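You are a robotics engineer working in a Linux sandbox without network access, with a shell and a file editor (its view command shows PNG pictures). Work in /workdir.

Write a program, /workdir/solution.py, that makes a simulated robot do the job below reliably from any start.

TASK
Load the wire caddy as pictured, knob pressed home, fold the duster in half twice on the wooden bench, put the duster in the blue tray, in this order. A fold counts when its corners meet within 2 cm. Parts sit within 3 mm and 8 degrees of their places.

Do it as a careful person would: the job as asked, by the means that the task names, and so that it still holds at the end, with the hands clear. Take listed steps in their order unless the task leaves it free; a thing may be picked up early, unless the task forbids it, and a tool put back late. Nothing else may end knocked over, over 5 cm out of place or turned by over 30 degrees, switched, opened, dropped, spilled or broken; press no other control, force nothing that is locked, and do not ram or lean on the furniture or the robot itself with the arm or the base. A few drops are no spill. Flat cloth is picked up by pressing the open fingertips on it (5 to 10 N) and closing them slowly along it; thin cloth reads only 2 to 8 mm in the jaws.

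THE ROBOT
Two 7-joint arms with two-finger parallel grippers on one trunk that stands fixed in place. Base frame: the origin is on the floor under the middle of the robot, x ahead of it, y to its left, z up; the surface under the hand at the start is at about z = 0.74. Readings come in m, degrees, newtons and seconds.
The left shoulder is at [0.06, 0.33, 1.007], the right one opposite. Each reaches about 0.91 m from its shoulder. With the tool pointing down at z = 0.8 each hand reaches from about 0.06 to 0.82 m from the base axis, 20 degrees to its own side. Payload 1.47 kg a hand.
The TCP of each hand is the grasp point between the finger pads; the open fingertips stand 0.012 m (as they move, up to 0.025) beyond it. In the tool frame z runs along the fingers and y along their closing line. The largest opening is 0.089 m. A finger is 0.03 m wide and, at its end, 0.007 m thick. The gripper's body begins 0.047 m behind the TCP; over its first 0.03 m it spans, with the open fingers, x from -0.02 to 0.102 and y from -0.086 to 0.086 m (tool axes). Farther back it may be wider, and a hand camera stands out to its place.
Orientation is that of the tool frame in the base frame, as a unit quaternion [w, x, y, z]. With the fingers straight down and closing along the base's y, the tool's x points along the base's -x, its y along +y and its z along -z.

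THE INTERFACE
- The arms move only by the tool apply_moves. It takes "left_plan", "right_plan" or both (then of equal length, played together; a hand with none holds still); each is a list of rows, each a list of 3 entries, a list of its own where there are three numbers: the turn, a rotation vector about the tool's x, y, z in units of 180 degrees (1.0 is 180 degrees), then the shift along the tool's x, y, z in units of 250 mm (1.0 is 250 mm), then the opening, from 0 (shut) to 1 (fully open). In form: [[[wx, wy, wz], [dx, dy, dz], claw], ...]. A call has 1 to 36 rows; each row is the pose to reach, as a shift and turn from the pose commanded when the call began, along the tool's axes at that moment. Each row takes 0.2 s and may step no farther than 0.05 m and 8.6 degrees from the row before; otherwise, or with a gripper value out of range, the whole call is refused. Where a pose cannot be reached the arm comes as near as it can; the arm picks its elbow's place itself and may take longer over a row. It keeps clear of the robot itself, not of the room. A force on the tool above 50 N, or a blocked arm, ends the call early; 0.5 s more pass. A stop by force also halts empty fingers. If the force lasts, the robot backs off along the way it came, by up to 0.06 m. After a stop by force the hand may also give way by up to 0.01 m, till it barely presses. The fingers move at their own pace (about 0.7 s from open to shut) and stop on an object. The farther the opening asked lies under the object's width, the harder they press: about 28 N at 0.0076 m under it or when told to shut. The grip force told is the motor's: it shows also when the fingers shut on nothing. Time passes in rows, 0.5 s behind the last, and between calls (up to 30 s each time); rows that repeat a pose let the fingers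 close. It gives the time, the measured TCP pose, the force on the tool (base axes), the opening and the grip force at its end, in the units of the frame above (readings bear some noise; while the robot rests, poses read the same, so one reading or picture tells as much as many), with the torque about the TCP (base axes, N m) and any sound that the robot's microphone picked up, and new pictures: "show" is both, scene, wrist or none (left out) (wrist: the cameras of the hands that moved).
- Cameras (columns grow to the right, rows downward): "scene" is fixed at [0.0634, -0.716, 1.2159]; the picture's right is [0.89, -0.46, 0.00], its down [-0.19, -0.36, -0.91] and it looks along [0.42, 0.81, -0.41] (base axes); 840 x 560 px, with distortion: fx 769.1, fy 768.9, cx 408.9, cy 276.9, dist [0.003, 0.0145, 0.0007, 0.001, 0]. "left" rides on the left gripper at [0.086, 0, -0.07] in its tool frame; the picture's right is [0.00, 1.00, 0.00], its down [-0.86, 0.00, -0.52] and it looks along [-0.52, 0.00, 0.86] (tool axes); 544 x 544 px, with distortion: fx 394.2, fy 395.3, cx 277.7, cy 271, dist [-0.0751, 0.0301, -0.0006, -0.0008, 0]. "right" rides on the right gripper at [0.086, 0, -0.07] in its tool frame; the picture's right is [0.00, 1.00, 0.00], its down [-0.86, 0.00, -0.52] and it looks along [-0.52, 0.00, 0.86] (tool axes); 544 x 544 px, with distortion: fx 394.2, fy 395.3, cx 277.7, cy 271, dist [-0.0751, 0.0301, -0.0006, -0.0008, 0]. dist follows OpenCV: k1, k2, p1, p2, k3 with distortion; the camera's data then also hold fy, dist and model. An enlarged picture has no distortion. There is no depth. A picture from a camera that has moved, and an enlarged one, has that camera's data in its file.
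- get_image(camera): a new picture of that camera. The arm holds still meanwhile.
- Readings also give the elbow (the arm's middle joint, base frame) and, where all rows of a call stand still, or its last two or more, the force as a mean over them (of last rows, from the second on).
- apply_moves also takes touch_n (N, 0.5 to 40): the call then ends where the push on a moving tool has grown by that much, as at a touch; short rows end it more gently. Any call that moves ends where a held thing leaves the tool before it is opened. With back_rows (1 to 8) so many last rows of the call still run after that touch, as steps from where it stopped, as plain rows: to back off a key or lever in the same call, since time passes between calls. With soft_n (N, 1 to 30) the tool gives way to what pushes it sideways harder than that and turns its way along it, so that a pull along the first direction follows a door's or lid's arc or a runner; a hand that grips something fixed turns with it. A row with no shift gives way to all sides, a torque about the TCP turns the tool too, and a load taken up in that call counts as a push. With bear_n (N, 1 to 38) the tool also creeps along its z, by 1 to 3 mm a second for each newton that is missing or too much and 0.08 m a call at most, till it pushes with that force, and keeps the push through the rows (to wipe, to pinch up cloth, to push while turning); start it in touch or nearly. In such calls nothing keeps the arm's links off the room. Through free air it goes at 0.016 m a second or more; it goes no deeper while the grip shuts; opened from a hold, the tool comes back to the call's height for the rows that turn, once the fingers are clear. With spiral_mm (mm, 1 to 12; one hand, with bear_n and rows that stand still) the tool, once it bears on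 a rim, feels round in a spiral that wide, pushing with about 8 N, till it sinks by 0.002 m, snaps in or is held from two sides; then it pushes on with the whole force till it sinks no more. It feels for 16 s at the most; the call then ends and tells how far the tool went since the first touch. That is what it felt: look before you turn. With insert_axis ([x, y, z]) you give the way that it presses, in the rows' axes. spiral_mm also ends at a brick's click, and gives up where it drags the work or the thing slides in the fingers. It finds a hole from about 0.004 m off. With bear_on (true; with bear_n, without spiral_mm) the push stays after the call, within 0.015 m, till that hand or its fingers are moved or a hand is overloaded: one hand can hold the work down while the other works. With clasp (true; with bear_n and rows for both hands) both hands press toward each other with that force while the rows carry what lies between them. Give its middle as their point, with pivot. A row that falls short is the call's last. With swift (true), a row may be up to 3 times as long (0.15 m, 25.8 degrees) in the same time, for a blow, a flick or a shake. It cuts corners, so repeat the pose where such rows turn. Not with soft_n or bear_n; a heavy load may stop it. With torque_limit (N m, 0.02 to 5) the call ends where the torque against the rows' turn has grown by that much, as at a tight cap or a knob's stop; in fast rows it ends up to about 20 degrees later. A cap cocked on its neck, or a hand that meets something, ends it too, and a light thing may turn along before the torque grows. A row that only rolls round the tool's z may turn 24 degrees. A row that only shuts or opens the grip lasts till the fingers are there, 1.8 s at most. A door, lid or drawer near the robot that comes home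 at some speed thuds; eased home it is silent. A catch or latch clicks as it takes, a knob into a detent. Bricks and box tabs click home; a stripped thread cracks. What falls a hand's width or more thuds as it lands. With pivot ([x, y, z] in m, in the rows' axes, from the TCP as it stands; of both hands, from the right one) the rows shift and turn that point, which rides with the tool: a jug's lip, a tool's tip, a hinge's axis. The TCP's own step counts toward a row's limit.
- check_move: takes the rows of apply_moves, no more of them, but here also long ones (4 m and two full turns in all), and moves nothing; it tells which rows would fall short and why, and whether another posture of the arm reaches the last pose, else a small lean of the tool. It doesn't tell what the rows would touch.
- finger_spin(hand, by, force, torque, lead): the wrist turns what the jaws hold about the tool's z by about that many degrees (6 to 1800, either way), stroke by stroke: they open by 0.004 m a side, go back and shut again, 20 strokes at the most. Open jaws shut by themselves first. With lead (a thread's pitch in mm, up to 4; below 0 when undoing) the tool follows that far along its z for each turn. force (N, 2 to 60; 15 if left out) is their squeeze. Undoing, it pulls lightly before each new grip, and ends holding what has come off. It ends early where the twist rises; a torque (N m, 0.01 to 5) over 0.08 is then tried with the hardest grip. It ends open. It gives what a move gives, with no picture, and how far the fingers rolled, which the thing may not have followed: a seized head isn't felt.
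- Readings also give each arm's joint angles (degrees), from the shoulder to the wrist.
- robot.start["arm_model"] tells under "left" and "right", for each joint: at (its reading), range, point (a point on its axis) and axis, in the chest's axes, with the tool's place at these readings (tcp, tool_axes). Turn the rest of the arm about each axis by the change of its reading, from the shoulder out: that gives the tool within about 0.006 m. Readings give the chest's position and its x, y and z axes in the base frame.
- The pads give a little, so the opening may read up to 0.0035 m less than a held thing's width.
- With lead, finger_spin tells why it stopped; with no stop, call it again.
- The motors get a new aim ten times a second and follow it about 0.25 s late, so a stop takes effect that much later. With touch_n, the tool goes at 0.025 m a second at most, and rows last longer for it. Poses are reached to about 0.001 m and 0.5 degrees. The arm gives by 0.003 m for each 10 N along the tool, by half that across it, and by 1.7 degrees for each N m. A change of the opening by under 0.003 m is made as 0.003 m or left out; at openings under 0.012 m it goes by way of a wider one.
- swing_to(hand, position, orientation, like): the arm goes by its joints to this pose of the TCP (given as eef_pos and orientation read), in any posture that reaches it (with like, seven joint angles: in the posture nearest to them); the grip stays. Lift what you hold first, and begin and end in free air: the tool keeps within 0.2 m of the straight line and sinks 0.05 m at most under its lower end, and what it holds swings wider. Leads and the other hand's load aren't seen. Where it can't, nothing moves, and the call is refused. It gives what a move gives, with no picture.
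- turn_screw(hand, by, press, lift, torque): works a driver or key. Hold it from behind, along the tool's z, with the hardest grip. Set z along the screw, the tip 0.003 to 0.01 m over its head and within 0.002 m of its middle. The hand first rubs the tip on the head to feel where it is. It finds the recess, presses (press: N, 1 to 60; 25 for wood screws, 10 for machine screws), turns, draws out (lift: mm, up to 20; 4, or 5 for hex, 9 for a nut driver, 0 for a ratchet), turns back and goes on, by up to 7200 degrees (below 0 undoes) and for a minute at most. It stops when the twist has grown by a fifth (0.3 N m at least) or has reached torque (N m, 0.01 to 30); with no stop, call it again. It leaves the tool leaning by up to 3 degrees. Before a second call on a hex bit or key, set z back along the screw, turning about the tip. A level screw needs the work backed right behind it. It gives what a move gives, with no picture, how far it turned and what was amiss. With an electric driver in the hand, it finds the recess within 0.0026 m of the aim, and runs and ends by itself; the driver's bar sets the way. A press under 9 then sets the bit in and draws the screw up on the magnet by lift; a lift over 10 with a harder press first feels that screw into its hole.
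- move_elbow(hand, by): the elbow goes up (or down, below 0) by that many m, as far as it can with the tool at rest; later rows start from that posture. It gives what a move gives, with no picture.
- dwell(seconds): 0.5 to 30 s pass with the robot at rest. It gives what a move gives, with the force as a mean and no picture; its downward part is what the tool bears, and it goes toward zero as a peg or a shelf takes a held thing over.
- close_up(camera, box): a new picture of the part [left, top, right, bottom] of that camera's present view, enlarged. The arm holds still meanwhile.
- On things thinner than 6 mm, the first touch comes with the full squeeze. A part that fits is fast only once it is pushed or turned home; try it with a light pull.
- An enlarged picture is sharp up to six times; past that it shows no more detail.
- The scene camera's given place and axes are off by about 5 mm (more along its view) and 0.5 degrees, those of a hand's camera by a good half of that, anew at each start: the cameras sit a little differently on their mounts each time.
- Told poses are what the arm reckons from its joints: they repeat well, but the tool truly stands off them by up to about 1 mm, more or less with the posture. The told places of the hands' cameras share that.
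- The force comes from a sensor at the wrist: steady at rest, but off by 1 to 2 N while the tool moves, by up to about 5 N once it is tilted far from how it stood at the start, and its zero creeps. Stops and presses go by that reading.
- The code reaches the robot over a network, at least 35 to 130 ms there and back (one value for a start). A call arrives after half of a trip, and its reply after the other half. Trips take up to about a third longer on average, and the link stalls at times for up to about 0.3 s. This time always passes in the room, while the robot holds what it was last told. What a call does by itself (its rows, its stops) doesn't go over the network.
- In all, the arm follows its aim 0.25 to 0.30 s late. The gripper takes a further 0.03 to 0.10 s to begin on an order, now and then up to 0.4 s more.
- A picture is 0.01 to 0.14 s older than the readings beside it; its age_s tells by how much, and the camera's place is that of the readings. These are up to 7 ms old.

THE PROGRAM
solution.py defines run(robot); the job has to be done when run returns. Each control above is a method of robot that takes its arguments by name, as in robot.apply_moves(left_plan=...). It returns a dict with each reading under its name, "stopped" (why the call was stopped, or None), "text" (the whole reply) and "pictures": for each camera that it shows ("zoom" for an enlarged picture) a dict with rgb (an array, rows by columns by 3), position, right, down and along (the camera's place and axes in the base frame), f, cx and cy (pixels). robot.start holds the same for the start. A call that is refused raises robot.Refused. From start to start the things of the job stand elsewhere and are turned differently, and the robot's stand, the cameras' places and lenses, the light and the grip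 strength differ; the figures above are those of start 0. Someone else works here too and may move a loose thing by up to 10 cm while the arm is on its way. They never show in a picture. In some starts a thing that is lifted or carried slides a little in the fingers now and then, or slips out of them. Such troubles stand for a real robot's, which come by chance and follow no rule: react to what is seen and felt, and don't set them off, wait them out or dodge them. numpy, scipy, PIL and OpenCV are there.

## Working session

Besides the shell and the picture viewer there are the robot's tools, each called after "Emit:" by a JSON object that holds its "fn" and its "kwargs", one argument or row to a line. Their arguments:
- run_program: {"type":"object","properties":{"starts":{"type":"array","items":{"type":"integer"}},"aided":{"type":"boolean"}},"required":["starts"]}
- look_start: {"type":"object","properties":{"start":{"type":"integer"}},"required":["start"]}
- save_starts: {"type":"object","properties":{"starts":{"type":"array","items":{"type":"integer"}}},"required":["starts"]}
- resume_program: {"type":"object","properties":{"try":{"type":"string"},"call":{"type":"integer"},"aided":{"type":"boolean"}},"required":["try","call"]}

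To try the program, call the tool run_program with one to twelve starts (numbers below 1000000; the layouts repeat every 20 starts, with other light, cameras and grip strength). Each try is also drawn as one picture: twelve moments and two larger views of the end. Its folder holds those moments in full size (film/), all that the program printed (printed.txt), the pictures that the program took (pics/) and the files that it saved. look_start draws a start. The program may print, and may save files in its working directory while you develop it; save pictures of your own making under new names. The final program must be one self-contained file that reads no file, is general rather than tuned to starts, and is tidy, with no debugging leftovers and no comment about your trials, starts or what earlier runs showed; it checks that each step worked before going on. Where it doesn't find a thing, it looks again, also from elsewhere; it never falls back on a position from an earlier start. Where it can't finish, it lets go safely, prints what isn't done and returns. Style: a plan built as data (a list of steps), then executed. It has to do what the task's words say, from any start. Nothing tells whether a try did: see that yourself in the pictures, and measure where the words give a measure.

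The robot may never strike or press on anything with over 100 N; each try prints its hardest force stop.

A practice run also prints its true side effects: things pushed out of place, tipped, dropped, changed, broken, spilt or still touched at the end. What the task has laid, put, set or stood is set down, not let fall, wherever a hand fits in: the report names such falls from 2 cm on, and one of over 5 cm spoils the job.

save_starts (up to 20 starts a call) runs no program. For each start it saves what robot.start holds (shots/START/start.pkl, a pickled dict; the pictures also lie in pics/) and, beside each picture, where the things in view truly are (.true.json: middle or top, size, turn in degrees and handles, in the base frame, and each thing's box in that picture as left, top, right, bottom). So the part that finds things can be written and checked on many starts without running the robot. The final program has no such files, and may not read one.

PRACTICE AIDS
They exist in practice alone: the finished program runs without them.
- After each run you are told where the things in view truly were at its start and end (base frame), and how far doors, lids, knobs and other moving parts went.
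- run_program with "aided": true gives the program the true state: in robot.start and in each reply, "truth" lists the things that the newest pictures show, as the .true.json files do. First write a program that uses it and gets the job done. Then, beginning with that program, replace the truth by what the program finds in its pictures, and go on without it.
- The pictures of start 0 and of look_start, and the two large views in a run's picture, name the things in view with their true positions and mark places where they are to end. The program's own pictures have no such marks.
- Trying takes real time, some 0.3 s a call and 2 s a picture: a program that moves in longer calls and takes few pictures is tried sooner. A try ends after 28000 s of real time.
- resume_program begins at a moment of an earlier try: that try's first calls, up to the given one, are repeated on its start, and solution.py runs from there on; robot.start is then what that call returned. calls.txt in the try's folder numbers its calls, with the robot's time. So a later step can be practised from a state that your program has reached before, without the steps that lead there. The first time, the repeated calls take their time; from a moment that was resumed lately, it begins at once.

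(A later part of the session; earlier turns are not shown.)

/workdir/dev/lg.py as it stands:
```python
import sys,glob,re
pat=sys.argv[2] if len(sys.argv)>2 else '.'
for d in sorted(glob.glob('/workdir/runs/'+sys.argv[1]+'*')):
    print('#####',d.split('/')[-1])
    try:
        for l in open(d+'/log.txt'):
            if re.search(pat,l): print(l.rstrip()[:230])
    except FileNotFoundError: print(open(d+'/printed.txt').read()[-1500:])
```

Emit:
{"fn": "run_program", "kwargs": {
  "starts": [62,67,68,69,70,71,73,74,75,76,77,79],
  "aided": true
}}

```text
start 62: the program ran to its end; ended at 392 s after 212 calls; force stops 0; side effects: none; picture: runs/016_start62/film.png
truly, at the start (base frame, m): wire reel middle [0.493, 0.552, 0.763], turned 86.0 degrees; wire reel middle [0.492, 0.314, 0.763], turned -177.0 degrees; wire reel middle [0.428, 0.529, 0.763], turned -90.0 degrees; wire reel middle [0.508, 0.445, 0.763], turned -90.0 degrees; wire reel middle [0.383, 0.305, 0.76], turned 54.0 degrees; wire reel middle [0.433, 0.409, 0.763], turned 26.0 degrees; top bar middle [0.569, 0.467, 0.758], turned -90.0 degrees; knob middle [0.564, 0.361, 0.759], turned -54.0 degrees; duster middle [0.56, 0.151, 0.758], its own corners [[0.5, 0.165, 0.743], [0.542, 0.083, 0.743], [0.653, 0.069, 0.743], [0.581, 0.3, 0.746]], 44% lying open; wooden bench top [0.745, 0.165, 0.74], turned -90.0 degrees; blue tray top [0.508, -0.216, 0.744], turned -90.0 degrees; wire caddy board middle [0.54, 0.445, 0.748], turned -90.0 degrees; wire caddy middle [0.645, 0.445, 0.793], turned -90.0 degrees; red plug middle [0.619, 0.626, 0.746], turned -1.0 degrees; red plug middle [0.661, 0.626, 0.746], turned -179.0 degrees; black plug middle [0.694, 0.626, 0.746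], turned -1.0 degrees
truly, at the end (base frame, m): wire reel middle [0.645, 0.512, 0.775], turned 100.0 degrees; wire reel middle [0.645, 0.445, 0.775], turned -177.0 degrees; wire reel middle [0.646, 0.38, 0.775], turned -89.0 degrees; wire reel middle [0.644, 0.512, 0.799], turned -90.0 degrees; wire reel middle [0.646, 0.446, 0.799], turned 82.0 degrees; wire reel middle [0.645, 0.38, 0.799], turned 25.0 degrees; top bar middle [0.645, 0.446, 0.818], turned -90.0 degrees; knob middle [0.645, 0.446, 0.834], turned -53.0 degrees; duster middle [0.505, -0.209, 0.756], its own corners [[0.437, -0.261, 0.767], [0.44, -0.268, 0.747], [0.44, -0.273, 0.753], [0.439, -0.274, 0.762]], 26% lying open; wooden bench top [0.745, 0.165, 0.74], turned -90.0 degrees; blue tray top [0.508, -0.216, 0.744], turned -90.0 degrees; wire caddy board middle [0.54, 0.445, 0.748], turned -90.0 degrees; wire caddy middle [0.645, 0.446, 0.793], turned -90.0 degrees; blue tray middle [0.508, -0.216, 0.752], turned -90.0 degrees; red plug middle [0.619, 0.626, 0.746], turned -1.0 degrees
The caddy is loaded, and the duster lies folded in the tray.

start 67: the program ran to its end; ended at 452 s after 231 calls; force stops 0; side effects: none; picture: runs/016_start67/film.png
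truly, at the start (base frame, m): wire reel middle [0.558, 0.529, 0.763], turned -90.0 degrees; wire reel middle [0.646, 0.299, 0.759], turned 176.0 degrees; wire reel middle [0.429, 0.582, 0.759], turned -40.0 degrees; wire reel middle [0.558, 0.445, 0.763], turned -90.0 degrees; wire reel middle [0.468, 0.299, 0.759], turned 143.0 degrees; wire reel middle [0.449, 0.454, 0.763], turned 35.0 degrees; top bar middle [0.619, 0.467, 0.758], turned -90.0 degrees; knob middle [0.529, 0.287, 0.75], turned 170.0 degrees; duster middle [0.61, 0.151, 0.758], its own corners [[0.55, 0.165, 0.743], [0.592, 0.083, 0.743], [0.704, 0.068, 0.743], [0.627, 0.282, 0.762]], 44% lying open; wooden bench top [0.795, 0.165, 0.74], turned -90.0 degrees; blue tray top [0.544, -0.212, 0.744], turned -94.0 degrees; blue tray middle [0.544, -0.212, 0.752], turned -94.0 degrees; wire caddy board middle [0.59, 0.445, 0.748], turned -90.0 degrees; wire caddy middle [0.695, 0.445, 0.793], turned -90.0 degrees; red plug middle [0.669, 0.626, 0.746], turned -1.0 degrees; red plug middle [0.711, 0.626, 0.746], turned -179.0 degrees
truly, at the end (base frame, m): wire reel middle [0.695, 0.512, 0.775], turned -90.0 degrees; wire reel middle [0.696, 0.446, 0.775], turned -167.0 degrees; wire reel middle [0.695, 0.38, 0.775], turned -97.0 degrees; wire reel middle [0.694, 0.512, 0.799], turned -90.0 degrees; wire reel middle [0.695, 0.446, 0.799], turned 140.0 degrees; wire reel middle [0.695, 0.38, 0.799], turned 36.0 degrees; top bar middle [0.695, 0.446, 0.818], turned -90.0 degrees; knob middle [0.695, 0.446, 0.834], turned 27.0 degrees; duster middle [0.539, -0.206, 0.756], its own corners [[0.468, -0.253, 0.767], [0.475, -0.266, 0.747], [0.472, -0.267, 0.753], [0.473, -0.269, 0.761]], 26% lying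 open; wooden bench top [0.795, 0.165, 0.74], turned -90.0 degrees; blue tray top [0.544, -0.212, 0.744], turned -94.0 degrees; wire caddy board middle [0.59, 0.445, 0.748], turned -90.0 degrees; blue tray middle [0.544, -0.212, 0.752], turned -94.0 degrees; wire caddy middle [0.695, 0.446, 0.793], turned -90.0 degrees
The caddy is loaded, and the duster lies folded in the tray.

start 68: the program ran to its end; ended at 590 s after 289 calls; force stops 2, the hardest at 61 N; side effects: none; picture: runs/016_start68/film.png
truly, at the start (base frame, m): wire reel middle [0.434, 0.523, 0.763], turned 167.0 degrees; wire reel middle [0.458, 0.361, 0.763], turned -90.0 degrees; wire reel middle [0.361, 0.521, 0.763], turned -57.0 degrees; wire reel middle [0.417, 0.437, 0.763], turned 59.0 degrees; wire reel middle [0.351, 0.323, 0.763], turned -3.0 degrees; wire reel middle [0.346, 0.447, 0.763], turned 24.0 degrees; top bar middle [0.519, 0.467, 0.758], turned -90.0 degrees; knob middle [0.499, 0.3, 0.75], turned 0.0 degrees; duster middle [0.51, 0.151, 0.758], its own corners [[0.45, 0.165, 0.743], [0.492, 0.083, 0.743], [0.603, 0.069, 0.743], [0.531, 0.3, 0.746]], 44% lying open; wooden bench top [0.695, 0.165, 0.74], turned -90.0 degrees; blue tray top [0.442, -0.215, 0.744], turned -101.0 degrees; wire caddy board middle [0.49, 0.445, 0.748], turned -90.0 degrees; wire caddy middle [0.595, 0.445, 0.793], turned -90.0 degrees; red plug middle [0.569, 0.626, 0.746], turned -1.0 degrees; red plug middle [0.611, 0.626, 0.746], turned -179.0 degrees; wire caddy leaflet middle [0.756, 0.18, 0.873], turned -89.0 degrees
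truly, at the end (base frame, m): wire reel middle [0.596, 0.512, 0.775], turned 167.0 degrees; wire reel middle [0.596, 0.446, 0.775], turned -89.0 degrees; wire reel middle [0.596, 0.38, 0.775], turned -56.0 degrees; wire reel middle [0.596, 0.512, 0.799], turned 58.0 degrees; wire reel middle [0.596, 0.446, 0.799], turned -3.0 degrees; wire reel middle [0.596, 0.38, 0.799], turned 23.0 degrees; top bar middle [0.596, 0.446, 0.818], turned -90.0 degrees; knob middle [0.595, 0.446, 0.834], turned 112.0 degrees; duster middle [0.544, 0.098, 0.75], its own corners [[0.462, -0.037, 0.744], [0.484, 0.004, 0.743], [0.602, 0.141, 0.743], [0.49, 0.17, 0.743]], 58% lying open; wooden bench top [0.695, 0.165, 0.74], turned -90.0 degrees; blue tray top [0.44, -0.222, 0.744], turned -102.0 degrees; blue tray middle [0.44, -0.222, 0.752], turned -102.0 degrees; wire caddy leaflet middle [0.756, 0.18, 0.873], turned -89.0 degrees
Stopped, because the duster does not lie flat. Not done: duster spread flat; duster folded once; duster folded twice; duster in the tray; duster seen folded in the tray, hands clear.

start 69: the program ran to its end; ended at 479 s after 255 calls; force stops 1, the hardest at 60 N; side effects: none; picture: runs/016_start69/film.png
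truly, at the start (base frame, m): wire reel middle [0.437, 0.402, 0.763], turned -177.0 degrees; wire reel middle [0.458, 0.211, 0.763], turned -90.0 degrees; wire reel middle [0.366, 0.177, 0.763], turned 5.0 degrees; wire reel middle [0.458, 0.295, 0.763], turned -90.0 degrees; wire reel middle [0.523, 0.179, 0.763], turned 102.0 degrees; wire reel middle [0.33, 0.297, 0.76], turned 25.0 degrees; top bar middle [0.519, 0.317, 0.758], turned -90.0 degrees; knob middle [0.505, 0.422, 0.759], turned 176.0 degrees; duster middle [0.51, 0.001, 0.758], its own corners [[0.45, 0.015, 0.743], [0.492, -0.067, 0.743], [0.603, -0.081, 0.743], [0.531, 0.15, 0.746]], 44% lying open; wooden bench top [0.695, 0.015, 0.74], turned -90.0 degrees; blue tray top [0.436, -0.348, 0.744], turned -90.0 degrees; wire caddy board middle [0.49, 0.295, 0.748], turned -90.0 degrees; wire caddy middle [0.595, 0.295, 0.793], turned -90.0 degrees; blue tray middle [0.436, -0.348, 0.752], turned -90.0 degrees; red plug middle [0.569, 0.476, 0.746], turned -1.0 degrees; wire caddy leaflet middle [0.773, -0.01, 0.873], turned -90.0 degrees
truly, at the end (base frame, m): wire reel middle [0.596, 0.361, 0.775], turned -177.0 degrees; wire reel middle [0.595, 0.296, 0.775], turned -90.0 degrees; wire reel middle [0.596, 0.229, 0.775], turned 6.0 degrees; wire reel middle [0.596, 0.361, 0.799], turned -90.0 degrees; wire reel middle [0.596, 0.295, 0.799], turned 87.0 degrees; wire reel middle [0.596, 0.229, 0.799], turned 105.0 degrees; top bar middle [0.596, 0.295, 0.818], turned -90.0 degrees; knob middle [0.596, 0.295, 0.834], turned 176.0 degrees; duster middle [0.522, -0.052, 0.751], its own corners [[0.477, -0.026, 0.743], [0.595, 0.093, 0.754], [0.575, -0.169, 0.768], [0.554, -0.204, 0.743]],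 59% lying open; wooden bench top [0.695, 0.015, 0.74], turned -90.0 degrees; blue tray top [0.436, -0.348, 0.744], turned -90.0 degrees; blue tray middle [0.436, -0.348, 0.752], turned -90.0 degrees; wire caddy leaflet middle [0.773, -0.01, 0.873], turned -90.0 degrees
Stopped, because the duster does not lie flat. Not done: duster spread flat; duster folded once; duster folded twice; duster in the tray; duster seen folded in the tray, hands clear.

start 70: the program ran to its end; ended at 1296 s after 571 calls; force stops 0; side effects: none; picture: runs/016_start70/film.png
truly, at the start (base frame, m): wire reel middle [0.359, 0.479, 0.763], turned 134.0 degrees; wire reel middle [0.41, 0.25, 0.76], turned -88.0 degrees; wire reel middle [0.279, 0.477, 0.759], turned 161.0 degrees; wire reel middle [0.408, 0.395, 0.763], turned -90.0 degrees; wire reel middle [0.341, 0.263, 0.763], turned -77.0 degrees; wire reel middle [0.293, 0.404, 0.763], turned -11.0 degrees; top bar middle [0.469, 0.417, 0.758], turned -90.0 degrees; knob middle [0.407, 0.343, 0.759], turned -69.0 degrees; duster middle [0.457, 0.132, 0.758], its own corners [[0.397, 0.146, 0.743], [0.443, 0.068, 0.743], [0.548, 0.046, 0.746], [0.481, 0.271, 0.769]], 46% lying open; wooden bench top [0.645, 0.115, 0.74], turned -90.0 degrees; blue tray top [0.382, -0.254, 0.744], turned -88.0 degrees; wire caddy leaflet middle [0.714, 0.115, 0.873], turned -91.0 degrees; wire caddy board middle [0.44, 0.395, 0.748], turned -90.0 degrees; red plug middle [0.519, 0.576, 0.746], turned -1.0 degrees; red plug middle [0.561, 0.576, 0.746], turned -179.0 degrees; wire caddy middle [0.545, 0.395, 0.793], turned -90.0 degrees
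truly, at the end (base frame, m): wire reel middle [0.546, 0.461, 0.775], turned 134.0 degrees; wire reel middle [0.545, 0.395, 0.775], turned -120.0 degrees; wire reel middle [0.545, 0.33, 0.775], turned 28.0 degrees; wire reel middle [0.545, 0.461, 0.799], turned -90.0 degrees; wire reel middle [0.546, 0.395, 0.799], turned -77.0 degrees; wire reel middle [0.545, 0.329, 0.799], turned -11.0 degrees; top bar middle [0.546, 0.396, 0.818], turned -90.0 degrees; knob middle [0.546, 0.395, 0.834], turned -70.0 degrees; duster middle [0.457, 0.078, 0.756], its own corners [[0.417, 0.142, 0.743], [0.434, 0.061, 0.743], [0.484, -0.073, 0.743], [0.571, 0.173, 0.751]], 47% lying open; blue tray top [0.382, -0.254, 0.744], turned -88.0 degrees; blue tray middle [0.382, -0.254, 0.752], turned -88.0 degrees; wire caddy leaflet middle [0.714, 0.115, 0.873], turned -91.0 degrees; wire caddy board middle [0.44, 0.395, 0.748], turned -90.0 degrees; wire caddy middle [0.546, 0.395, 0.793], turned -90.0 degrees; red plug middle [0.519, 0.576, 0.746], turned -1.0 degrees; red plug middle [0.561, 0.576, 0.746], turned -179.0 degrees
Stopped, because the duster does not lie flat. Not done: duster spread flat; duster folded once; duster folded twice; duster in the tray; duster seen folded in the tray, hands clear.

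start 71: the program ran to its end; ended at 485 s after 241 calls; force stops 0; side effects: none; picture: runs/016_start71/film.png
truly, at the start (base frame, m): wire reel middle [0.508, 0.379, 0.763], turned -90.0 degrees; wire reel middle [0.508, 0.211, 0.763], turned -90.0 degrees; wire reel middle [0.428, 0.379, 0.763], turned -90.0 degrees; wire reel middle [0.508, 0.295, 0.763], turned -90.0 degrees; wire reel middle [0.415, 0.199, 0.763], turned -2.0 degrees; wire reel middle [0.382, 0.307, 0.76], turned -170.0 degrees; top bar middle [0.578, 0.361, 0.758], turned 99.0 degrees; knob middle [0.452, 0.265, 0.759], turned -135.0 degrees; duster middle [0.56, 0.001, 0.758], its own corners [[0.5, 0.015, 0.743], [0.542, -0.067, 0.743], [0.654, -0.081, 0.743], [0.581, 0.15, 0.746]], 44% lying open; wooden bench top [0.745, 0.015, 0.74], turned -90.0 degrees; blue tray top [0.484, -0.348, 0.744], turned -94.0 degrees; blue tray middle [0.484, -0.348, 0.752], turned -94.0 degrees; wire caddy board middle [0.54, 0.295, 0.748], turned -90.0 degrees; wire caddy leaflet middle [0.81, 0.015, 0.873], turned -90.0 degrees; wire caddy middle [0.645, 0.295, 0.793], turned -90.0 degrees
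truly, at the end (base frame, m): wire reel middle [0.645, 0.362, 0.775], turned -91.0 degrees; wire reel middle [0.644, 0.296, 0.775], turned -90.0 degrees; wire reel middle [0.644, 0.23, 0.775], turned -91.0 degrees; wire reel middle [0.645, 0.362, 0.799], turned -91.0 degrees; wire reel middle [0.644, 0.296, 0.799], turned -2.0 degrees; wire reel middle [0.644, 0.23, 0.799], turned -91.0 degrees; top bar middle [0.644, 0.296, 0.818], turned 90.0 degrees; knob middle [0.644, 0.296, 0.834], turned -134.0 degrees; duster middle [0.484, -0.34, 0.756], its own corners [[0.416, -0.392, 0.765], [0.423, -0.391, 0.747], [0.418, -0.403, 0.749], [0.417, -0.405, 0.757]], 27% lying open; wooden bench top [0.745, 0.015, 0.74], turned -90.0 degrees; blue tray top [0.484, -0.348, 0.744], turned -94.0 degrees; blue tray middle [0.484, -0.348, 0.752], turned -94.0 degrees; wire caddy board middle [0.538, 0.296, 0.748], turned -90.0 degrees; red plug middle [0.619, 0.476, 0.746], turned -1.0 degrees; red lead middle [0.64, 0.558, 0.743]; red plug middle [0.661, 0.476, 0.746], turned -179.0 degrees
The caddy is loaded, and the duster lies folded in the tray.

start 73: the program ran to its end; ended at 349 s after 194 calls; force stops 0; side effects: none; picture: runs/016_start73/film.png
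truly, at the start (base frame, m): wire reel middle [0.44, 0.487, 0.763], turned 103.0 degrees; wire reel middle [0.445, 0.281, 0.763], turned -180.0 degrees; wire reel middle [0.38, 0.263, 0.763], turned -171.0 degrees; wire reel middle [0.458, 0.395, 0.763], turned -90.0 degrees; wire reel middle [0.351, 0.335, 0.763], turned -176.0 degrees; wire reel middle [0.344, 0.404, 0.763], turned 12.0 degrees; top bar middle [0.519, 0.417, 0.758], turned -90.0 degrees; knob middle [0.471, 0.329, 0.759], turned 116.0 degrees; duster middle [0.51, 0.101, 0.758], its own corners [[0.45, 0.115, 0.743], [0.492, 0.033, 0.743], [0.603, 0.019, 0.743], [0.531, 0.25, 0.746]], 44% lying open; wooden bench top [0.695, 0.115, 0.74], turned -90.0 degrees; blue tray top [0.441, -0.257, 0.744], turned -87.0 degrees; wire caddy leaflet middle [0.785, 0.085, 0.873], turned -92.0 degrees; wire caddy board middle [0.49, 0.395, 0.748], turned -90.0 degrees; blue tray middle [0.441, -0.257, 0.752], turned -87.0 degrees; wire caddy middle [0.595, 0.395, 0.793], turned -90.0 degrees; red plug middle [0.569, 0.576, 0.746], turned -1.0 degrees
truly, at the end (base frame, m): wire reel middle [0.596, 0.461, 0.775], turned 103.0 degrees; wire reel middle [0.596, 0.395, 0.775], turned -164.0 degrees; wire reel middle [0.595, 0.33, 0.775], turned -171.0 degrees; wire reel middle [0.595, 0.461, 0.799], turned -90.0 degrees; wire reel middle [0.596, 0.396, 0.799], turned -176.0 degrees; wire reel middle [0.596, 0.33, 0.799], turned 13.0 degrees; top bar middle [0.596, 0.396, 0.818], turned -90.0 degrees; knob middle [0.596, 0.396, 0.834], turned 115.0 degrees; duster middle [0.438, -0.253, 0.756], its own corners [[0.374, -0.307, 0.768], [0.378, -0.318, 0.747], [0.379, -0.321, 0.752], [0.377, -0.322, 0.762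]], 27% lying open; wooden bench top [0.695, 0.115, 0.74], turned -90.0 degrees; blue tray top [0.441, -0.257, 0.744], turned -87.0 degrees; wire caddy board middle [0.49, 0.395, 0.748], turned -90.0 degrees; blue tray middle [0.441, -0.257, 0.752], turned -87.0 degrees; red plug middle [0.569, 0.576, 0.746], turned -1.0 degrees; wire caddy middle [0.596, 0.396, 0.793], turned -90.0 degrees; red plug middle [0.611, 0.576, 0.746], turned -179.0 degrees
The caddy is loaded, and the duster lies folded in the tray.

start 74: the program ran to its end; ended at 384 s after 207 calls; force stops 0; side effects: none; picture: runs/016_start74/film.png
truly, at the start (base frame, m): wire reel middle [0.458, 0.429, 0.763], turned -90.0 degrees; wire reel middle [0.458, 0.261, 0.763], turned -90.0 degrees; wire reel middle [0.524, 0.225, 0.763], turned 174.0 degrees; wire reel middle [0.458, 0.345, 0.763], turned -90.0 degrees; wire reel middle [0.36, 0.247, 0.763], turned -124.0 degrees; wire reel middle [0.379, 0.396, 0.763], turned 151.0 degrees; top bar middle [0.519, 0.367, 0.758], turned -90.0 degrees; knob middle [0.472, 0.505, 0.75], turned 12.0 degrees; duster middle [0.51, 0.051, 0.758], its own corners [[0.45, 0.065, 0.743], [0.492, -0.017, 0.743], [0.603, -0.031, 0.743], [0.531, 0.2, 0.746]], 44% lying open; wooden bench top [0.695, 0.065, 0.74], turned -90.0 degrees; blue tray top [0.422, -0.309, 0.744], turned -90.0 degrees; wire caddy board middle [0.49, 0.345, 0.748], turned -90.0 degrees; wire caddy middle [0.595, 0.345, 0.793], turned -90.0 degrees; wire caddy leaflet middle [0.763, 0.07, 0.873], turned -90.0 degrees; red plug middle [0.569, 0.526, 0.746], turned -1.0 degrees; blue tray middle [0.422, -0.309, 0.752], turned -90.0 degrees
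truly, at the end (base frame, m): wire reel middle [0.596, 0.412, 0.775], turned -90.0 degrees; wire reel middle [0.596, 0.345, 0.775], turned -90.0 degrees; wire reel middle [0.596, 0.279, 0.775], turned 160.0 degrees; wire reel middle [0.596, 0.412, 0.799], turned -90.0 degrees; wire reel middle [0.596, 0.345, 0.799], turned -124.0 degrees; wire reel middle [0.596, 0.28, 0.799], turned 151.0 degrees; top bar middle [0.596, 0.346, 0.818], turned -90.0 degrees; knob middle [0.596, 0.346, 0.834], turned -29.0 degrees; duster middle [0.422, -0.303, 0.756], its own corners [[0.355, -0.354, 0.765], [0.359, -0.362, 0.747], [0.359, -0.368, 0.753], [0.358, -0.368, 0.765]], 27% lying open; wooden bench top [0.695, 0.065, 0.74], turned -90.0 degrees; blue tray top [0.422, -0.309, 0.744], turned -90.0 degrees; blue tray middle [0.422, -0.309, 0.752], turned -90.0 degrees; wire caddy board middle [0.49, 0.345, 0.748], turned -90.0 degrees; red plug middle [0.569, 0.526, 0.746], turned -1.0 degrees; wire caddy middle [0.596, 0.346, 0.793], turned -90.0 degrees; red plug middle [0.611, 0.526, 0.746], turned -179.0 degrees
The caddy is loaded, and the duster lies folded in the tray.

start 75: the program ran to its end; ended at 375 s after 206 calls; force stops 0; side effects: none; picture: runs/016_start75/film.png
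truly, at the start (base frame, m): wire reel middle [0.395, 0.406, 0.763], turned -34.0 degrees; wire reel middle [0.437, 0.177, 0.763], turned 165.0 degrees; wire reel middle [0.296, 0.385, 0.763], turned -137.0 degrees; wire reel middle [0.408, 0.295, 0.763], turned -90.0 degrees; wire reel middle [0.279, 0.177, 0.76], turned 52.0 degrees; wire reel middle [0.367, 0.148, 0.759], turned 96.0 degrees; top bar middle [0.47, 0.369, 0.758], turned 81.0 degrees; knob middle [0.352, 0.203, 0.759], turned 69.0 degrees; duster middle [0.46, 0.001, 0.758], its own corners [[0.4, 0.015, 0.743], [0.442, -0.067, 0.743], [0.553, -0.081, 0.743], [0.481, 0.15, 0.746]], 44% lying open; wooden bench top [0.645, 0.015, 0.74], turned -90.0 degrees; blue tray top [0.398, -0.336, 0.744], turned -82.0 degrees; red plug middle [0.519, 0.476, 0.746], turned -1.0 degrees; wire caddy leaflet middle [0.712, 0.073, 0.873], turned -93.0 degrees; red plug middle [0.561, 0.476, 0.746], turned -179.0 degrees; red lead middle [0.54, 0.558, 0.743]; wire caddy board middle [0.44, 0.295, 0.748], turned -90.0 degrees
truly, at the end (base frame, m): wire reel middle [0.546, 0.361, 0.775], turned -28.0 degrees; wire reel middle [0.546, 0.295, 0.775], turned 165.0 degrees; wire reel middle [0.545, 0.23, 0.775], turned -137.0 degrees; wire reel middle [0.545, 0.361, 0.799], turned -51.0 degrees; wire reel middle [0.545, 0.296, 0.799], turned -52.0 degrees; wire reel middle [0.546, 0.23, 0.799], turned 95.0 degrees; top bar middle [0.546, 0.296, 0.818], turned 90.0 degrees; knob middle [0.546, 0.296, 0.834], turned 69.0 degrees; duster middle [0.398, -0.332, 0.756], its own corners [[0.342, -0.394, 0.769], [0.347, -0.405, 0.747], [0.346, -0.404, 0.753], [0.347, -0.407, 0.765]], 26% lying open; wooden bench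 top [0.645, 0.015, 0.74], turned -90.0 degrees; blue tray top [0.398, -0.336, 0.744], turned -82.0 degrees; blue tray middle [0.398, -0.336, 0.752], turned -82.0 degrees; red plug middle [0.519, 0.476, 0.746], turned -1.0 degrees; wire caddy board middle [0.44, 0.295, 0.748], turned -90.0 degrees; red plug middle [0.561, 0.476, 0.746], turned -179.0 degrees; red lead middle [0.54, 0.558, 0.743]
The caddy is loaded, and the duster lies folded in the tray.

start 76: the program ran to its end; ended at 440 s after 246 calls; force stops 1, the hardest at 59 N; side effects: none; picture: runs/016_start76/film.png
truly, at the start (base frame, m): wire reel middle [0.413, 0.399, 0.763], turned 27.0 degrees; wire reel middle [0.408, 0.211, 0.763], turned -90.0 degrees; wire reel middle [0.296, 0.421, 0.763], turned 31.0 degrees; wire reel middle [0.408, 0.295, 0.763], turned -90.0 degrees; wire reel middle [0.299, 0.178, 0.763], turned 179.0 degrees; wire reel middle [0.304, 0.275, 0.763], turned 57.0 degrees; top bar middle [0.469, 0.317, 0.758], turned -90.0 degrees; knob middle [0.469, 0.187, 0.759], turned -90.0 degrees; duster middle [0.46, 0.001, 0.758], its own corners [[0.4, 0.015, 0.743], [0.442, -0.067, 0.743], [0.553, -0.081, 0.743], [0.481, 0.15, 0.746]], 44% lying open; wooden bench top [0.645, 0.015, 0.74], turned -90.0 degrees; red plug middle [0.519, 0.476, 0.746], turned -1.0 degrees; red plug middle [0.561, 0.476, 0.746], turned -179.0 degrees; black plug middle [0.594, 0.476, 0.746], turned -1.0 degrees; wire caddy middle [0.545, 0.295, 0.793], turned -90.0 degrees; red lead middle [0.54, 0.558, 0.743]; wire caddy board middle [0.44, 0.295, 0.748], turned -90.0 degrees
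truly, at the end (base frame, m): wire reel middle [0.545, 0.361, 0.775], turned -4.0 degrees; wire reel middle [0.545, 0.295, 0.775], turned -90.0 degrees; wire reel middle [0.545, 0.23, 0.775], turned 30.0 degrees; wire reel middle [0.546, 0.361, 0.799], turned -91.0 degrees; wire reel middle [0.546, 0.295, 0.799], turned 179.0 degrees; wire reel middle [0.545, 0.23, 0.799], turned 55.0 degrees; top bar middle [0.545, 0.295, 0.818], turned -90.0 degrees; knob middle [0.546, 0.295, 0.834], turned -106.0 degrees; duster middle [0.503, -0.004, 0.752], its own corners [[0.412, -0.024, 0.754], [0.377, -0.001, 0.745], [0.561, -0.127, 0.749], [0.579, -0.107, 0.762]], 38% lying open; wooden bench top [0.645, 0.015, 0.74], turned -90.0 degrees; blue tray top [0.404, -0.377, 0.744], turned -90.0 degrees; blue tray middle [0.404, -0.377, 0.752], turned -90.0 degrees; wire caddy leaflet middle [0.717, 0.006, 0.873], turned -91.0 degrees
Stopped, because the duster does not lie flat. Not done: duster spread flat; duster folded once; duster folded twice; duster in the tray; duster seen folded in the tray, hands clear.

start 77: the program ran to its end; ended at 369 s after 194 calls; force stops 0; side effects: none; picture: runs/016_start77/film.png
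truly, at the start (base frame, m): wire reel middle [0.458, 0.479, 0.763], turned -90.0 degrees; wire reel middle [0.458, 0.311, 0.763], turned -90.0 degrees; wire reel middle [0.393, 0.492, 0.763], turned 8.0 degrees; wire reel middle [0.458, 0.395, 0.763], turned -90.0 degrees; wire reel middle [0.362, 0.276, 0.763], turned -57.0 degrees; wire reel middle [0.372, 0.422, 0.763], turned -177.0 degrees; top bar middle [0.519, 0.417, 0.758], turned -90.0 degrees; knob middle [0.41, 0.377, 0.759], turned -175.0 degrees; duster middle [0.51, 0.101, 0.758], its own corners [[0.45, 0.115, 0.743], [0.492, 0.033, 0.743], [0.603, 0.019, 0.743], [0.531, 0.25, 0.746]], 44% lying open; wooden bench top [0.695, 0.115, 0.74], turned -90.0 degrees; blue tray top [0.445, -0.254, 0.744], turned -90.0 degrees; wire caddy board middle [0.49, 0.395, 0.748], turned -90.0 degrees; wire caddy middle [0.595, 0.395, 0.793], turned -90.0 degrees; red plug middle [0.569, 0.576, 0.746], turned -1.0 degrees; red plug middle [0.611, 0.576, 0.746], turned -179.0 degrees; black plug middle [0.644, 0.576, 0.746], turned -1.0 degrees
truly, at the end (base frame, m): wire reel middle [0.596, 0.462, 0.775], turned -120.0 degrees; wire reel middle [0.596, 0.395, 0.775], turned -90.0 degrees; wire reel middle [0.596, 0.329, 0.775], turned 8.0 degrees; wire reel middle [0.596, 0.462, 0.799], turned -76.0 degrees; wire reel middle [0.595, 0.395, 0.799], turned -57.0 degrees; wire reel middle [0.596, 0.33, 0.799], turned -177.0 degrees; top bar middle [0.596, 0.395, 0.818], turned -90.0 degrees; knob middle [0.596, 0.396, 0.834], turned -174.0 degrees; duster middle [0.446, -0.248, 0.756], its own corners [[0.382, -0.306, 0.764], [0.388, -0.302, 0.747], [0.384, -0.313, 0.748], [0.383, -0.319, 0.754]], 27% lying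 open; wooden bench top [0.695, 0.115, 0.74], turned -90.0 degrees; blue tray top [0.445, -0.254, 0.744], turned -90.0 degrees; wire caddy board middle [0.49, 0.395, 0.748], turned -90.0 degrees; blue tray middle [0.445, -0.254, 0.752], turned -90.0 degrees; red plug middle [0.569, 0.576, 0.746], turned -1.0 degrees; wire caddy middle [0.596, 0.396, 0.793], turned -90.0 degrees; red plug middle [0.611, 0.576, 0.746], turned -179.0 degrees
The caddy is loaded, and the duster lies folded in the tray.

start 79: the program ran to its end; ended at 418 s after 218 calls; force stops 0; side effects: none; picture: runs/016_start79/film.png
truly, at the start (base frame, m): wire reel middle [0.508, 0.529, 0.763], turned -90.0 degrees; wire reel middle [0.494, 0.346, 0.763], turned -52.0 degrees; wire reel middle [0.404, 0.561, 0.763], turned -5.0 degrees; wire reel middle [0.48, 0.459, 0.763], turned 161.0 degrees; wire reel middle [0.427, 0.385, 0.763], turned 79.0 degrees; wire reel middle [0.399, 0.461, 0.763], turned 36.0 degrees; top bar middle [0.569, 0.467, 0.758], turned -90.0 degrees; knob middle [0.514, 0.603, 0.75], turned -1.0 degrees; duster middle [0.56, 0.151, 0.758], its own corners [[0.5, 0.165, 0.743], [0.542, 0.083, 0.743], [0.653, 0.069, 0.743], [0.581, 0.3, 0.746]], 44% lying open; wooden bench top [0.745, 0.165, 0.74], turned -90.0 degrees; blue tray top [0.49, -0.195, 0.744], turned -97.0 degrees; blue tray middle [0.49, -0.195, 0.752], turned -97.0 degrees; wire caddy board middle [0.54, 0.445, 0.748], turned -90.0 degrees; wire caddy leaflet middle [0.811, 0.156, 0.873], turned -92.0 degrees; red plug middle [0.619, 0.626, 0.746], turned -1.0 degrees; wire caddy middle [0.645, 0.445, 0.793], turned -90.0 degrees
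truly, at the end (base frame, m): wire reel middle [0.646, 0.512, 0.775], turned -90.0 degrees; wire reel middle [0.646, 0.446, 0.775], turned -52.0 degrees; wire reel middle [0.647, 0.38, 0.775], turned -6.0 degrees; wire reel middle [0.646, 0.511, 0.799], turned 161.0 degrees; wire reel middle [0.645, 0.446, 0.799], turned 79.0 degrees; wire reel middle [0.646, 0.38, 0.799], turned 37.0 degrees; top bar middle [0.646, 0.446, 0.818], turned -90.0 degrees; knob middle [0.646, 0.446, 0.834], turned 26.0 degrees; duster middle [0.49, -0.191, 0.757], its own corners [[0.42, -0.239, 0.766], [0.42, -0.245, 0.747], [0.42, -0.243, 0.753], [0.419, -0.252, 0.762]], 26% lying open; wooden bench top [0.745, 0.165, 0.74], turned -90.0 degrees; blue tray top [0.49, -0.195, 0.744], turned -97.0 degrees; wire caddy board middle [0.54, 0.445, 0.748], turned -90.0 degrees; wire caddy middle [0.646, 0.446, 0.793], turned -90.0 degrees; blue tray middle [0.49, -0.195, 0.752], turned -97.0 degrees; red plug middle [0.619, 0.626, 0.746], turned -1.0 degrees
The caddy is loaded, and the duster lies folded in the tray.
```

```bash
cd /workdir/dev && for s in 68 69 76; do echo == $s; awk '/STEP duster spread/{p=1} p' /workdir/runs/016_start$s/log.txt | grep -B14 -A6 -m1 -E "force|Force|N on" | cut -c1-260; done; python3 lg.py 016 '!! FAILED' | cut -c1-120 | uniq -c -f1
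```

```text
== 68
 461.4 see -> Cloth (409.6 44.6 0.0 h-1.7 l0.0,0.0) size [148. 155.] sides [147. 138. 143. 147.] area 0.0210 cr 0.024
 461.4 is_block Cloth (409.6 44.6 0.0 h-1.7 l0.0,0.0) size [148. 155.] sides [147. 138. 143. 147.] area 0.0210 cr 0.024 [0.269 0.269] -> False
 461.4 corner_grip right -> [<472.5 -5.5 770.9 y103 l-0.9,3.9> [-0.9742, -0.2258, 0.0] 0.024]
 461.4 corner_grip left -> [<361.9 112.6 770.9 y-17 l-3.8,1.2> [-0.2894, -0.9572, -0.0] 0.024]
 469.7    mv r <471.2 -5.4 830.0 y103 l-1.0,4.0> F[0.4, 0.6, 0.1] w39.9 l <361.8 112.3 831.0 y-17 l-3.5,1.3> F[-0.3, -0.4, 0.1] w39.9  
 469.7   V58 right TRUE [[344, 11, 758], [366, -24, 758], [354, -13, 749], [343, -19, 745]] 0.28 0.794
 469.7 shows_in V58 -> True
 469.7   V59 left TRUE [[344, 11, 758], [366, -24, 758], [354, -13, 749], [343, -19, 745]] 0.28 0.794
 469.7 shows_in V59 -> True
 471.3    mv r <472.9 -6.1 796.0 y103 l-0.9,4.0> F[0.3, 0.3, -0.3] w39.9 l <362.1 112.8 796.1 y-17 l-4.1,1.0> F[0.1, -0.6, 0.0] w39.9  
 473.1    mv r <472.6 -4.8 772.3 y103 l-0.9,4.0> F[0.5, -0.3, 3.1] w39.9 l <362.0 111.9 773.0 y-17 l-3.9,1.0> F[-1.0, -0.3, 5.3] w40.5 {'touch_n': 7} 
 473.1 come_down -> None
 480.8    fg r <457.3 -7.2 772.9 y103 l-0.3,3.6> F[2.5, 0.6, 6.7] w8.4 l <358.0 95.9 775.6 y-17 l-3.9,1.0> F[-0.1, 1.5, 6.9] w8.1 {'bear_n': 7} 
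 480.8 pinch -> None
 486.1    mv r <457.8 4.5 953.9 y93 l-2.7,8.3> F[-0.4, 2.3, 1.1] w5.7 l <389.9 128.2 955.9 y123 l0.2,-6.4> F[-0.2, -4.4, 1.0] w7.2  stopped in row 24 (left hand): the force on the tool passed its limit at 61 N (the reading
 486.1 !! lay_out SETBACK the hands were stopped (stopped in row 24 (left hand): the force on the tool passed its limit at 61 N (the readings are from after the stop) (hand on the other arm); the commanded pose is now the measured one)
 488.6    mv l <391.1 130.3 794.8 y124 l0.2,-6.1> F[1.4, -2.8, 2.8] w7.2 r <462.3 9.1 794.7 y94 l-2.1,6.5> F[-0.5, 3.1, -0.2] w4.5  
 488.6      OFF right <457.8 4.5 795.0 y93 l-2.7,8.3> [167.3 -50 -117.2 105 -45.9 63.7 154.9] 
 491.2    fg l <392.0 129.8 795.7 y124 l0.1,-6.2> F[0.4, -0.8, -0.3] w36.3 r <463.4 7.5 793.1 y94 l-2.2,6.6> F[0.3, 0.5, -0.1] w36.3  
 493.3    mv l <384.0 130.8 897.4 y124 l0.3,-6.0> F[0.3, -0.9, 0.0] w36.3 r <468.5 9.4 900.6 y94 l-1.9,6.3> F[0.5, 0.5, -0.1] w36.3  
 493.3      OFF left <386.6 129.7 900.0 y124 l0.1,-6.2> [94.5 -28.9 -59 144.1 -36.7 52.9 4.5] 
== 69
 355.8 see -> Cloth (399.9 -93.0 0.0 h-0.2 l0.0,0.0) size [142. 150.] sides [142. 139. 142. 148.] area 0.0204 cr 0.036
 355.8 is_block Cloth (399.9 -93.0 0.0 h-0.2 l0.0,0.0) size [142. 150.] sides [142. 139. 142. 148.] area 0.0204 cr 0.036 [0.269 0.269] -> False
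 355.8 corner_grip right -> [<358.3 -158.4 770.9 y11 l3.9,0.8> [-0.194, 0.981, 0.0] 0.024]
 355.8 corner_grip left -> [<461.7 -53.1 770.9 y-105 l1.0,3.9> [-0.9663, 0.2575, -0.0] 0.024]
 364.7    mv r <359.0 -158.3 831.4 y11 l3.7,0.9> F[0.8, 0.9, 0.0] w40.3 l <460.8 -52.7 830.7 y-105 l0.9,4.0> F[0.3, -0.1, -0.3] w39.9  
 364.7   V49 right TRUE [[337, -132, 760], [340, -165, 743], [336, -159, 748], [338, -159, 759]] 0.27 0.793
 364.7 shows_in V49 -> True
 364.7   V50 left TRUE [[337, -132, 760], [340, -165, 743], [336, -159, 748], [338, -159, 759]] 0.27 0.793
 364.7 shows_in V50 -> True
 366.3    mv r <358.8 -158.5 795.6 y11 l3.9,0.8> F[1.2, 0.4, -0.1] w40.3 l <461.6 -53.1 795.3 y-105 l1.3,4.1> F[-0.3, -0.2, -0.7] w39.9  
 368.0    mv r <358.9 -157.3 772.7 y11 l4.2,0.8> F[-0.7, -0.3, 5.6] w40.3 l <461.7 -53.1 773.6 y-105 l1.0,3.5> F[-1.2, 0.7, 3.6] w40.3 {'touch_n': 7} 
 368.0 come_down -> None
 375.7    fg r <357.0 -141.1 775.0 y11 l4.3,0.3> F[1.3, -1.8, 6.7] w8.0 l <448.5 -49.3 776.4 y-105 l0.9,3.4> F[2.9, 0.2, 6.8] w6.6 {'bear_n': 7} 
 375.7 pinch -> None
 381.0    mv r <386.1 -108.7 953.9 y-121 l0.2,-8.7> F[1.6, 7.3, 0.2] w7.3 l <455.3 7.2 952.6 y-94 l2.0,8.9> F[-1.5, -4.2, 0.0] w5.9  stopped in row 24 (right hand): the force on the tool passed its limit at 60 N (the readin
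 381.0 !! lay_out SETBACK the hands were stopped (stopped in row 24 (right hand): the force on the tool passed its limit at 60 N (the readings are from after the stop) (hand on the other arm); the commanded pose is now the measured one)
 383.3    mv l <460.5 3.2 794.8 y-95 l1.4,7.1> F[-3.5, -5.4, 0.3] w5.9 r <382.0 -108.5 795.2 y-124 l0.9,-6.6> F[4.5, 5.5, 0.4] w7.3  
 383.3      OFF left <455.3 7.2 795.0 y-94 l2.0,8.9> [21.8 27.8 17.8 110.2 -6.6 49.8 127.7] 
 383.3      OFF right <386.1 -108.7 795.0 y-121 l0.2,-8.7> [67.9 1.8 -32.5 150.4 -5.7 22.4 -15.1] 
 385.9    fg l <460.5 2.5 796.2 y-95 l1.0,7.4> F[0.2, 0.3, -0.4] w36.0 r <383.0 -107.6 795.7 y-124 l1.2,-7.0> F[0.8, 0.0, -0.3] w36.0  
 388.0    mv l <468.1 3.7 897.6 y-95 l2.0,6.7> F[0.2, 0.2, -1.1] w36.0 r <374.8 -111.8 897.6 y-124 l0.5,-6.2> F[1.0, 0.3, -0.3] w36.0  
== 76
 341.6 is_block Cloth (353.6 -107.1 0.0 h0.0 l0.0,0.0) size [144. 150.] sides [141. 137. 142. 149.] area 0.0204 cr 0.064 [0.269 0.269] -> False
 341.6 corner_grip right -> [<313.6 -174.4 770.9 y13 l3.9,0.9> [-0.2252, 0.9743, 0.0] 0.024]
 341.6 corner_grip left -> [<414.0 -66.9 770.9 y-104 l0.9,3.9> [-0.9719, 0.2354, -0.0] 0.024]
 349.9    mv r <313.6 -174.7 829.9 y13 l3.6,0.9> F[-0.3, 0.1, -0.1] w40.4 l <413.4 -66.4 831.5 y-104 l1.2,3.9> F[0.2, 0.3, 0.0] w39.6  
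 349.9   V51 right TRUE [[287, -148, 766], [292, -183, 744], [287, -178, 749], [290, -175, 762]] 0.29 0.792
 349.9 shows_in V51 -> True
 349.9   V52 left TRUE [[287, -148, 766], [292, -183, 744], [287, -178, 749], [290, -175, 762]] 0.29 0.792
 349.9 shows_in V52 -> True
 351.4    mv r <313.8 -174.2 796.2 y13 l3.6,0.9> F[-0.4, 0.0, -0.2] w40.4 l <414.7 -66.6 795.7 y-104 l1.0,3.7> F[0.1, 0.3, -0.6] w39.6  
 353.2    mv r <314.0 -174.2 773.1 y13 l4.3,1.0> F[-1.4, -0.6, 4.9] w40.4 l <414.3 -68.2 774.3 y-104 l0.8,3.8> F[0.2, 0.3, 5.3] w40.0 {'touch_n': 7} 
 353.2      OFF left <414.0 -66.9 770.9 y-104 l0.9,3.9> [34.1 30.5 14.6 110 -7.5 43.8 128.7] 
 353.2 come_down -> None
 360.8    fg r <310.4 -157.4 776.6 y13 l4.3,0.8> F[-1.0, -2.1, 7.1] w6.8 l <399.2 -64.9 777.1 y-103 l0.7,3.6> F[2.2, 0.4, 6.8] w6.4 {'bear_n': 7} 
 360.8 pinch -> None
 365.9    mv r <338.9 -132.5 952.0 y-117 l1.9,-7.3> F[1.1, 9.0, 0.1] w6.4 l <403.7 -19.0 952.7 y-95 l0.4,7.7> F[-1.9, -7.1, 0.5] w4.8  stopped in row 23 (left hand): the force on the tool passed its limit at 59 N (the reading
 365.9 !! lay_out SETBACK the hands were stopped (stopped in row 23 (left hand): the force on the tool passed its limit at 59 N (the readings are from after the stop) (hand on the other arm); the commanded pose is now the measured one)
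 368.1    mv l <402.6 -19.4 795.2 y-95 l0.6,7.5> F[-4.1, -9.6, 1.6] w4.8 r <334.6 -132.9 795.4 y-120 l2.4,-5.1> F[5.3, 9.8, 0.9] w6.4  
 368.1      OFF right <338.9 -132.5 795.0 y-117 l1.9,-7.3> [113.8 -49 -85 154.1 -71.2 52.8 25.5] 
 370.6    fg l <402.9 -20.4 796.7 y-96 l-0.3,7.7> F[0.4, -0.3, -0.1] w35.6 r <336.1 -131.3 796.2 y-120 l3.3,-5.7> F[0.2, 0.5, -0.2] w36.4  
 372.6    mv l <411.3 -16.9 895.3 y-95 l1.4,7.2> F[0.1, 0.0, -0.5] w35.6 r <328.7 -136.6 896.5 y-120 l1.6,-4.5> F[0.5, 0.1, -0.5] w36.4  
 372.6      OFF left <409.6 -20.1 900.0 y-96 l-0.3,7.7> [29.7 13.8 14.4 111.4 0.7 61.5 128.3] 
      1 ##### 016_start62
      1 ##### 016_start67
      1 ##### 016_start68
      1  461.4 !! FAILED Undone('the second fold is not even')
      1  461.4 !! FAILED Undone('the first fold is not even')
      1  461.4 !! FAILED Undone('the duster does not lie flat')
      1  493.3 !! FAILED Setback('the hands were stopped (stopped in row 24 (left hand): the force on the tool passed its limit 
      1  531.8 !! FAILED Setback('the hands were stopped (stopped in row 23 (right hand): the force on the tool passed its limit
      4  580.4 !! FAILED Setback('the duster does not lie flat')
      1 ##### 016_start69
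      1  355.8 !! FAILED Undone('the second fold is not even')
      1  355.8 !! FAILED Undone('the first fold is not even')
      1  355.8 !! FAILED Undone('the duster does not lie flat')
      1  388.0 !! FAILED Setback('the hands were stopped (stopped in row 24 (right hand): the force on the tool passed its limit
      5  467.2 !! FAILED Setback('the duster does not lie flat')
      1 ##### 016_start70
      6  423.4 !! FAILED Setback('the duster does not lie flat')
      1 ##### 016_start71
      1  224.3 !! FAILED Setback('the orange reel is not on its post')
      1 ##### 016_start73
      1 ##### 016_start74
      1 ##### 016_start75
      1 ##### 016_start76
      1  341.6 !! FAILED Undone('the second fold is not even')
      1  341.6 !! FAILED Undone('the first fold is not even')
      1  341.6 !! FAILED Undone('the duster does not lie flat')
      1  372.6 !! FAILED Setback('the hands were stopped (stopped in row 23 (left hand): the force on the tool passed its limit 
      1  383.7 !! FAILED Setback('the duster is no longer where it was')
      4  431.3 !! FAILED Setback('the duster does not lie flat')
      1 ##### 016_start77
      1 ##### 016_start79
```

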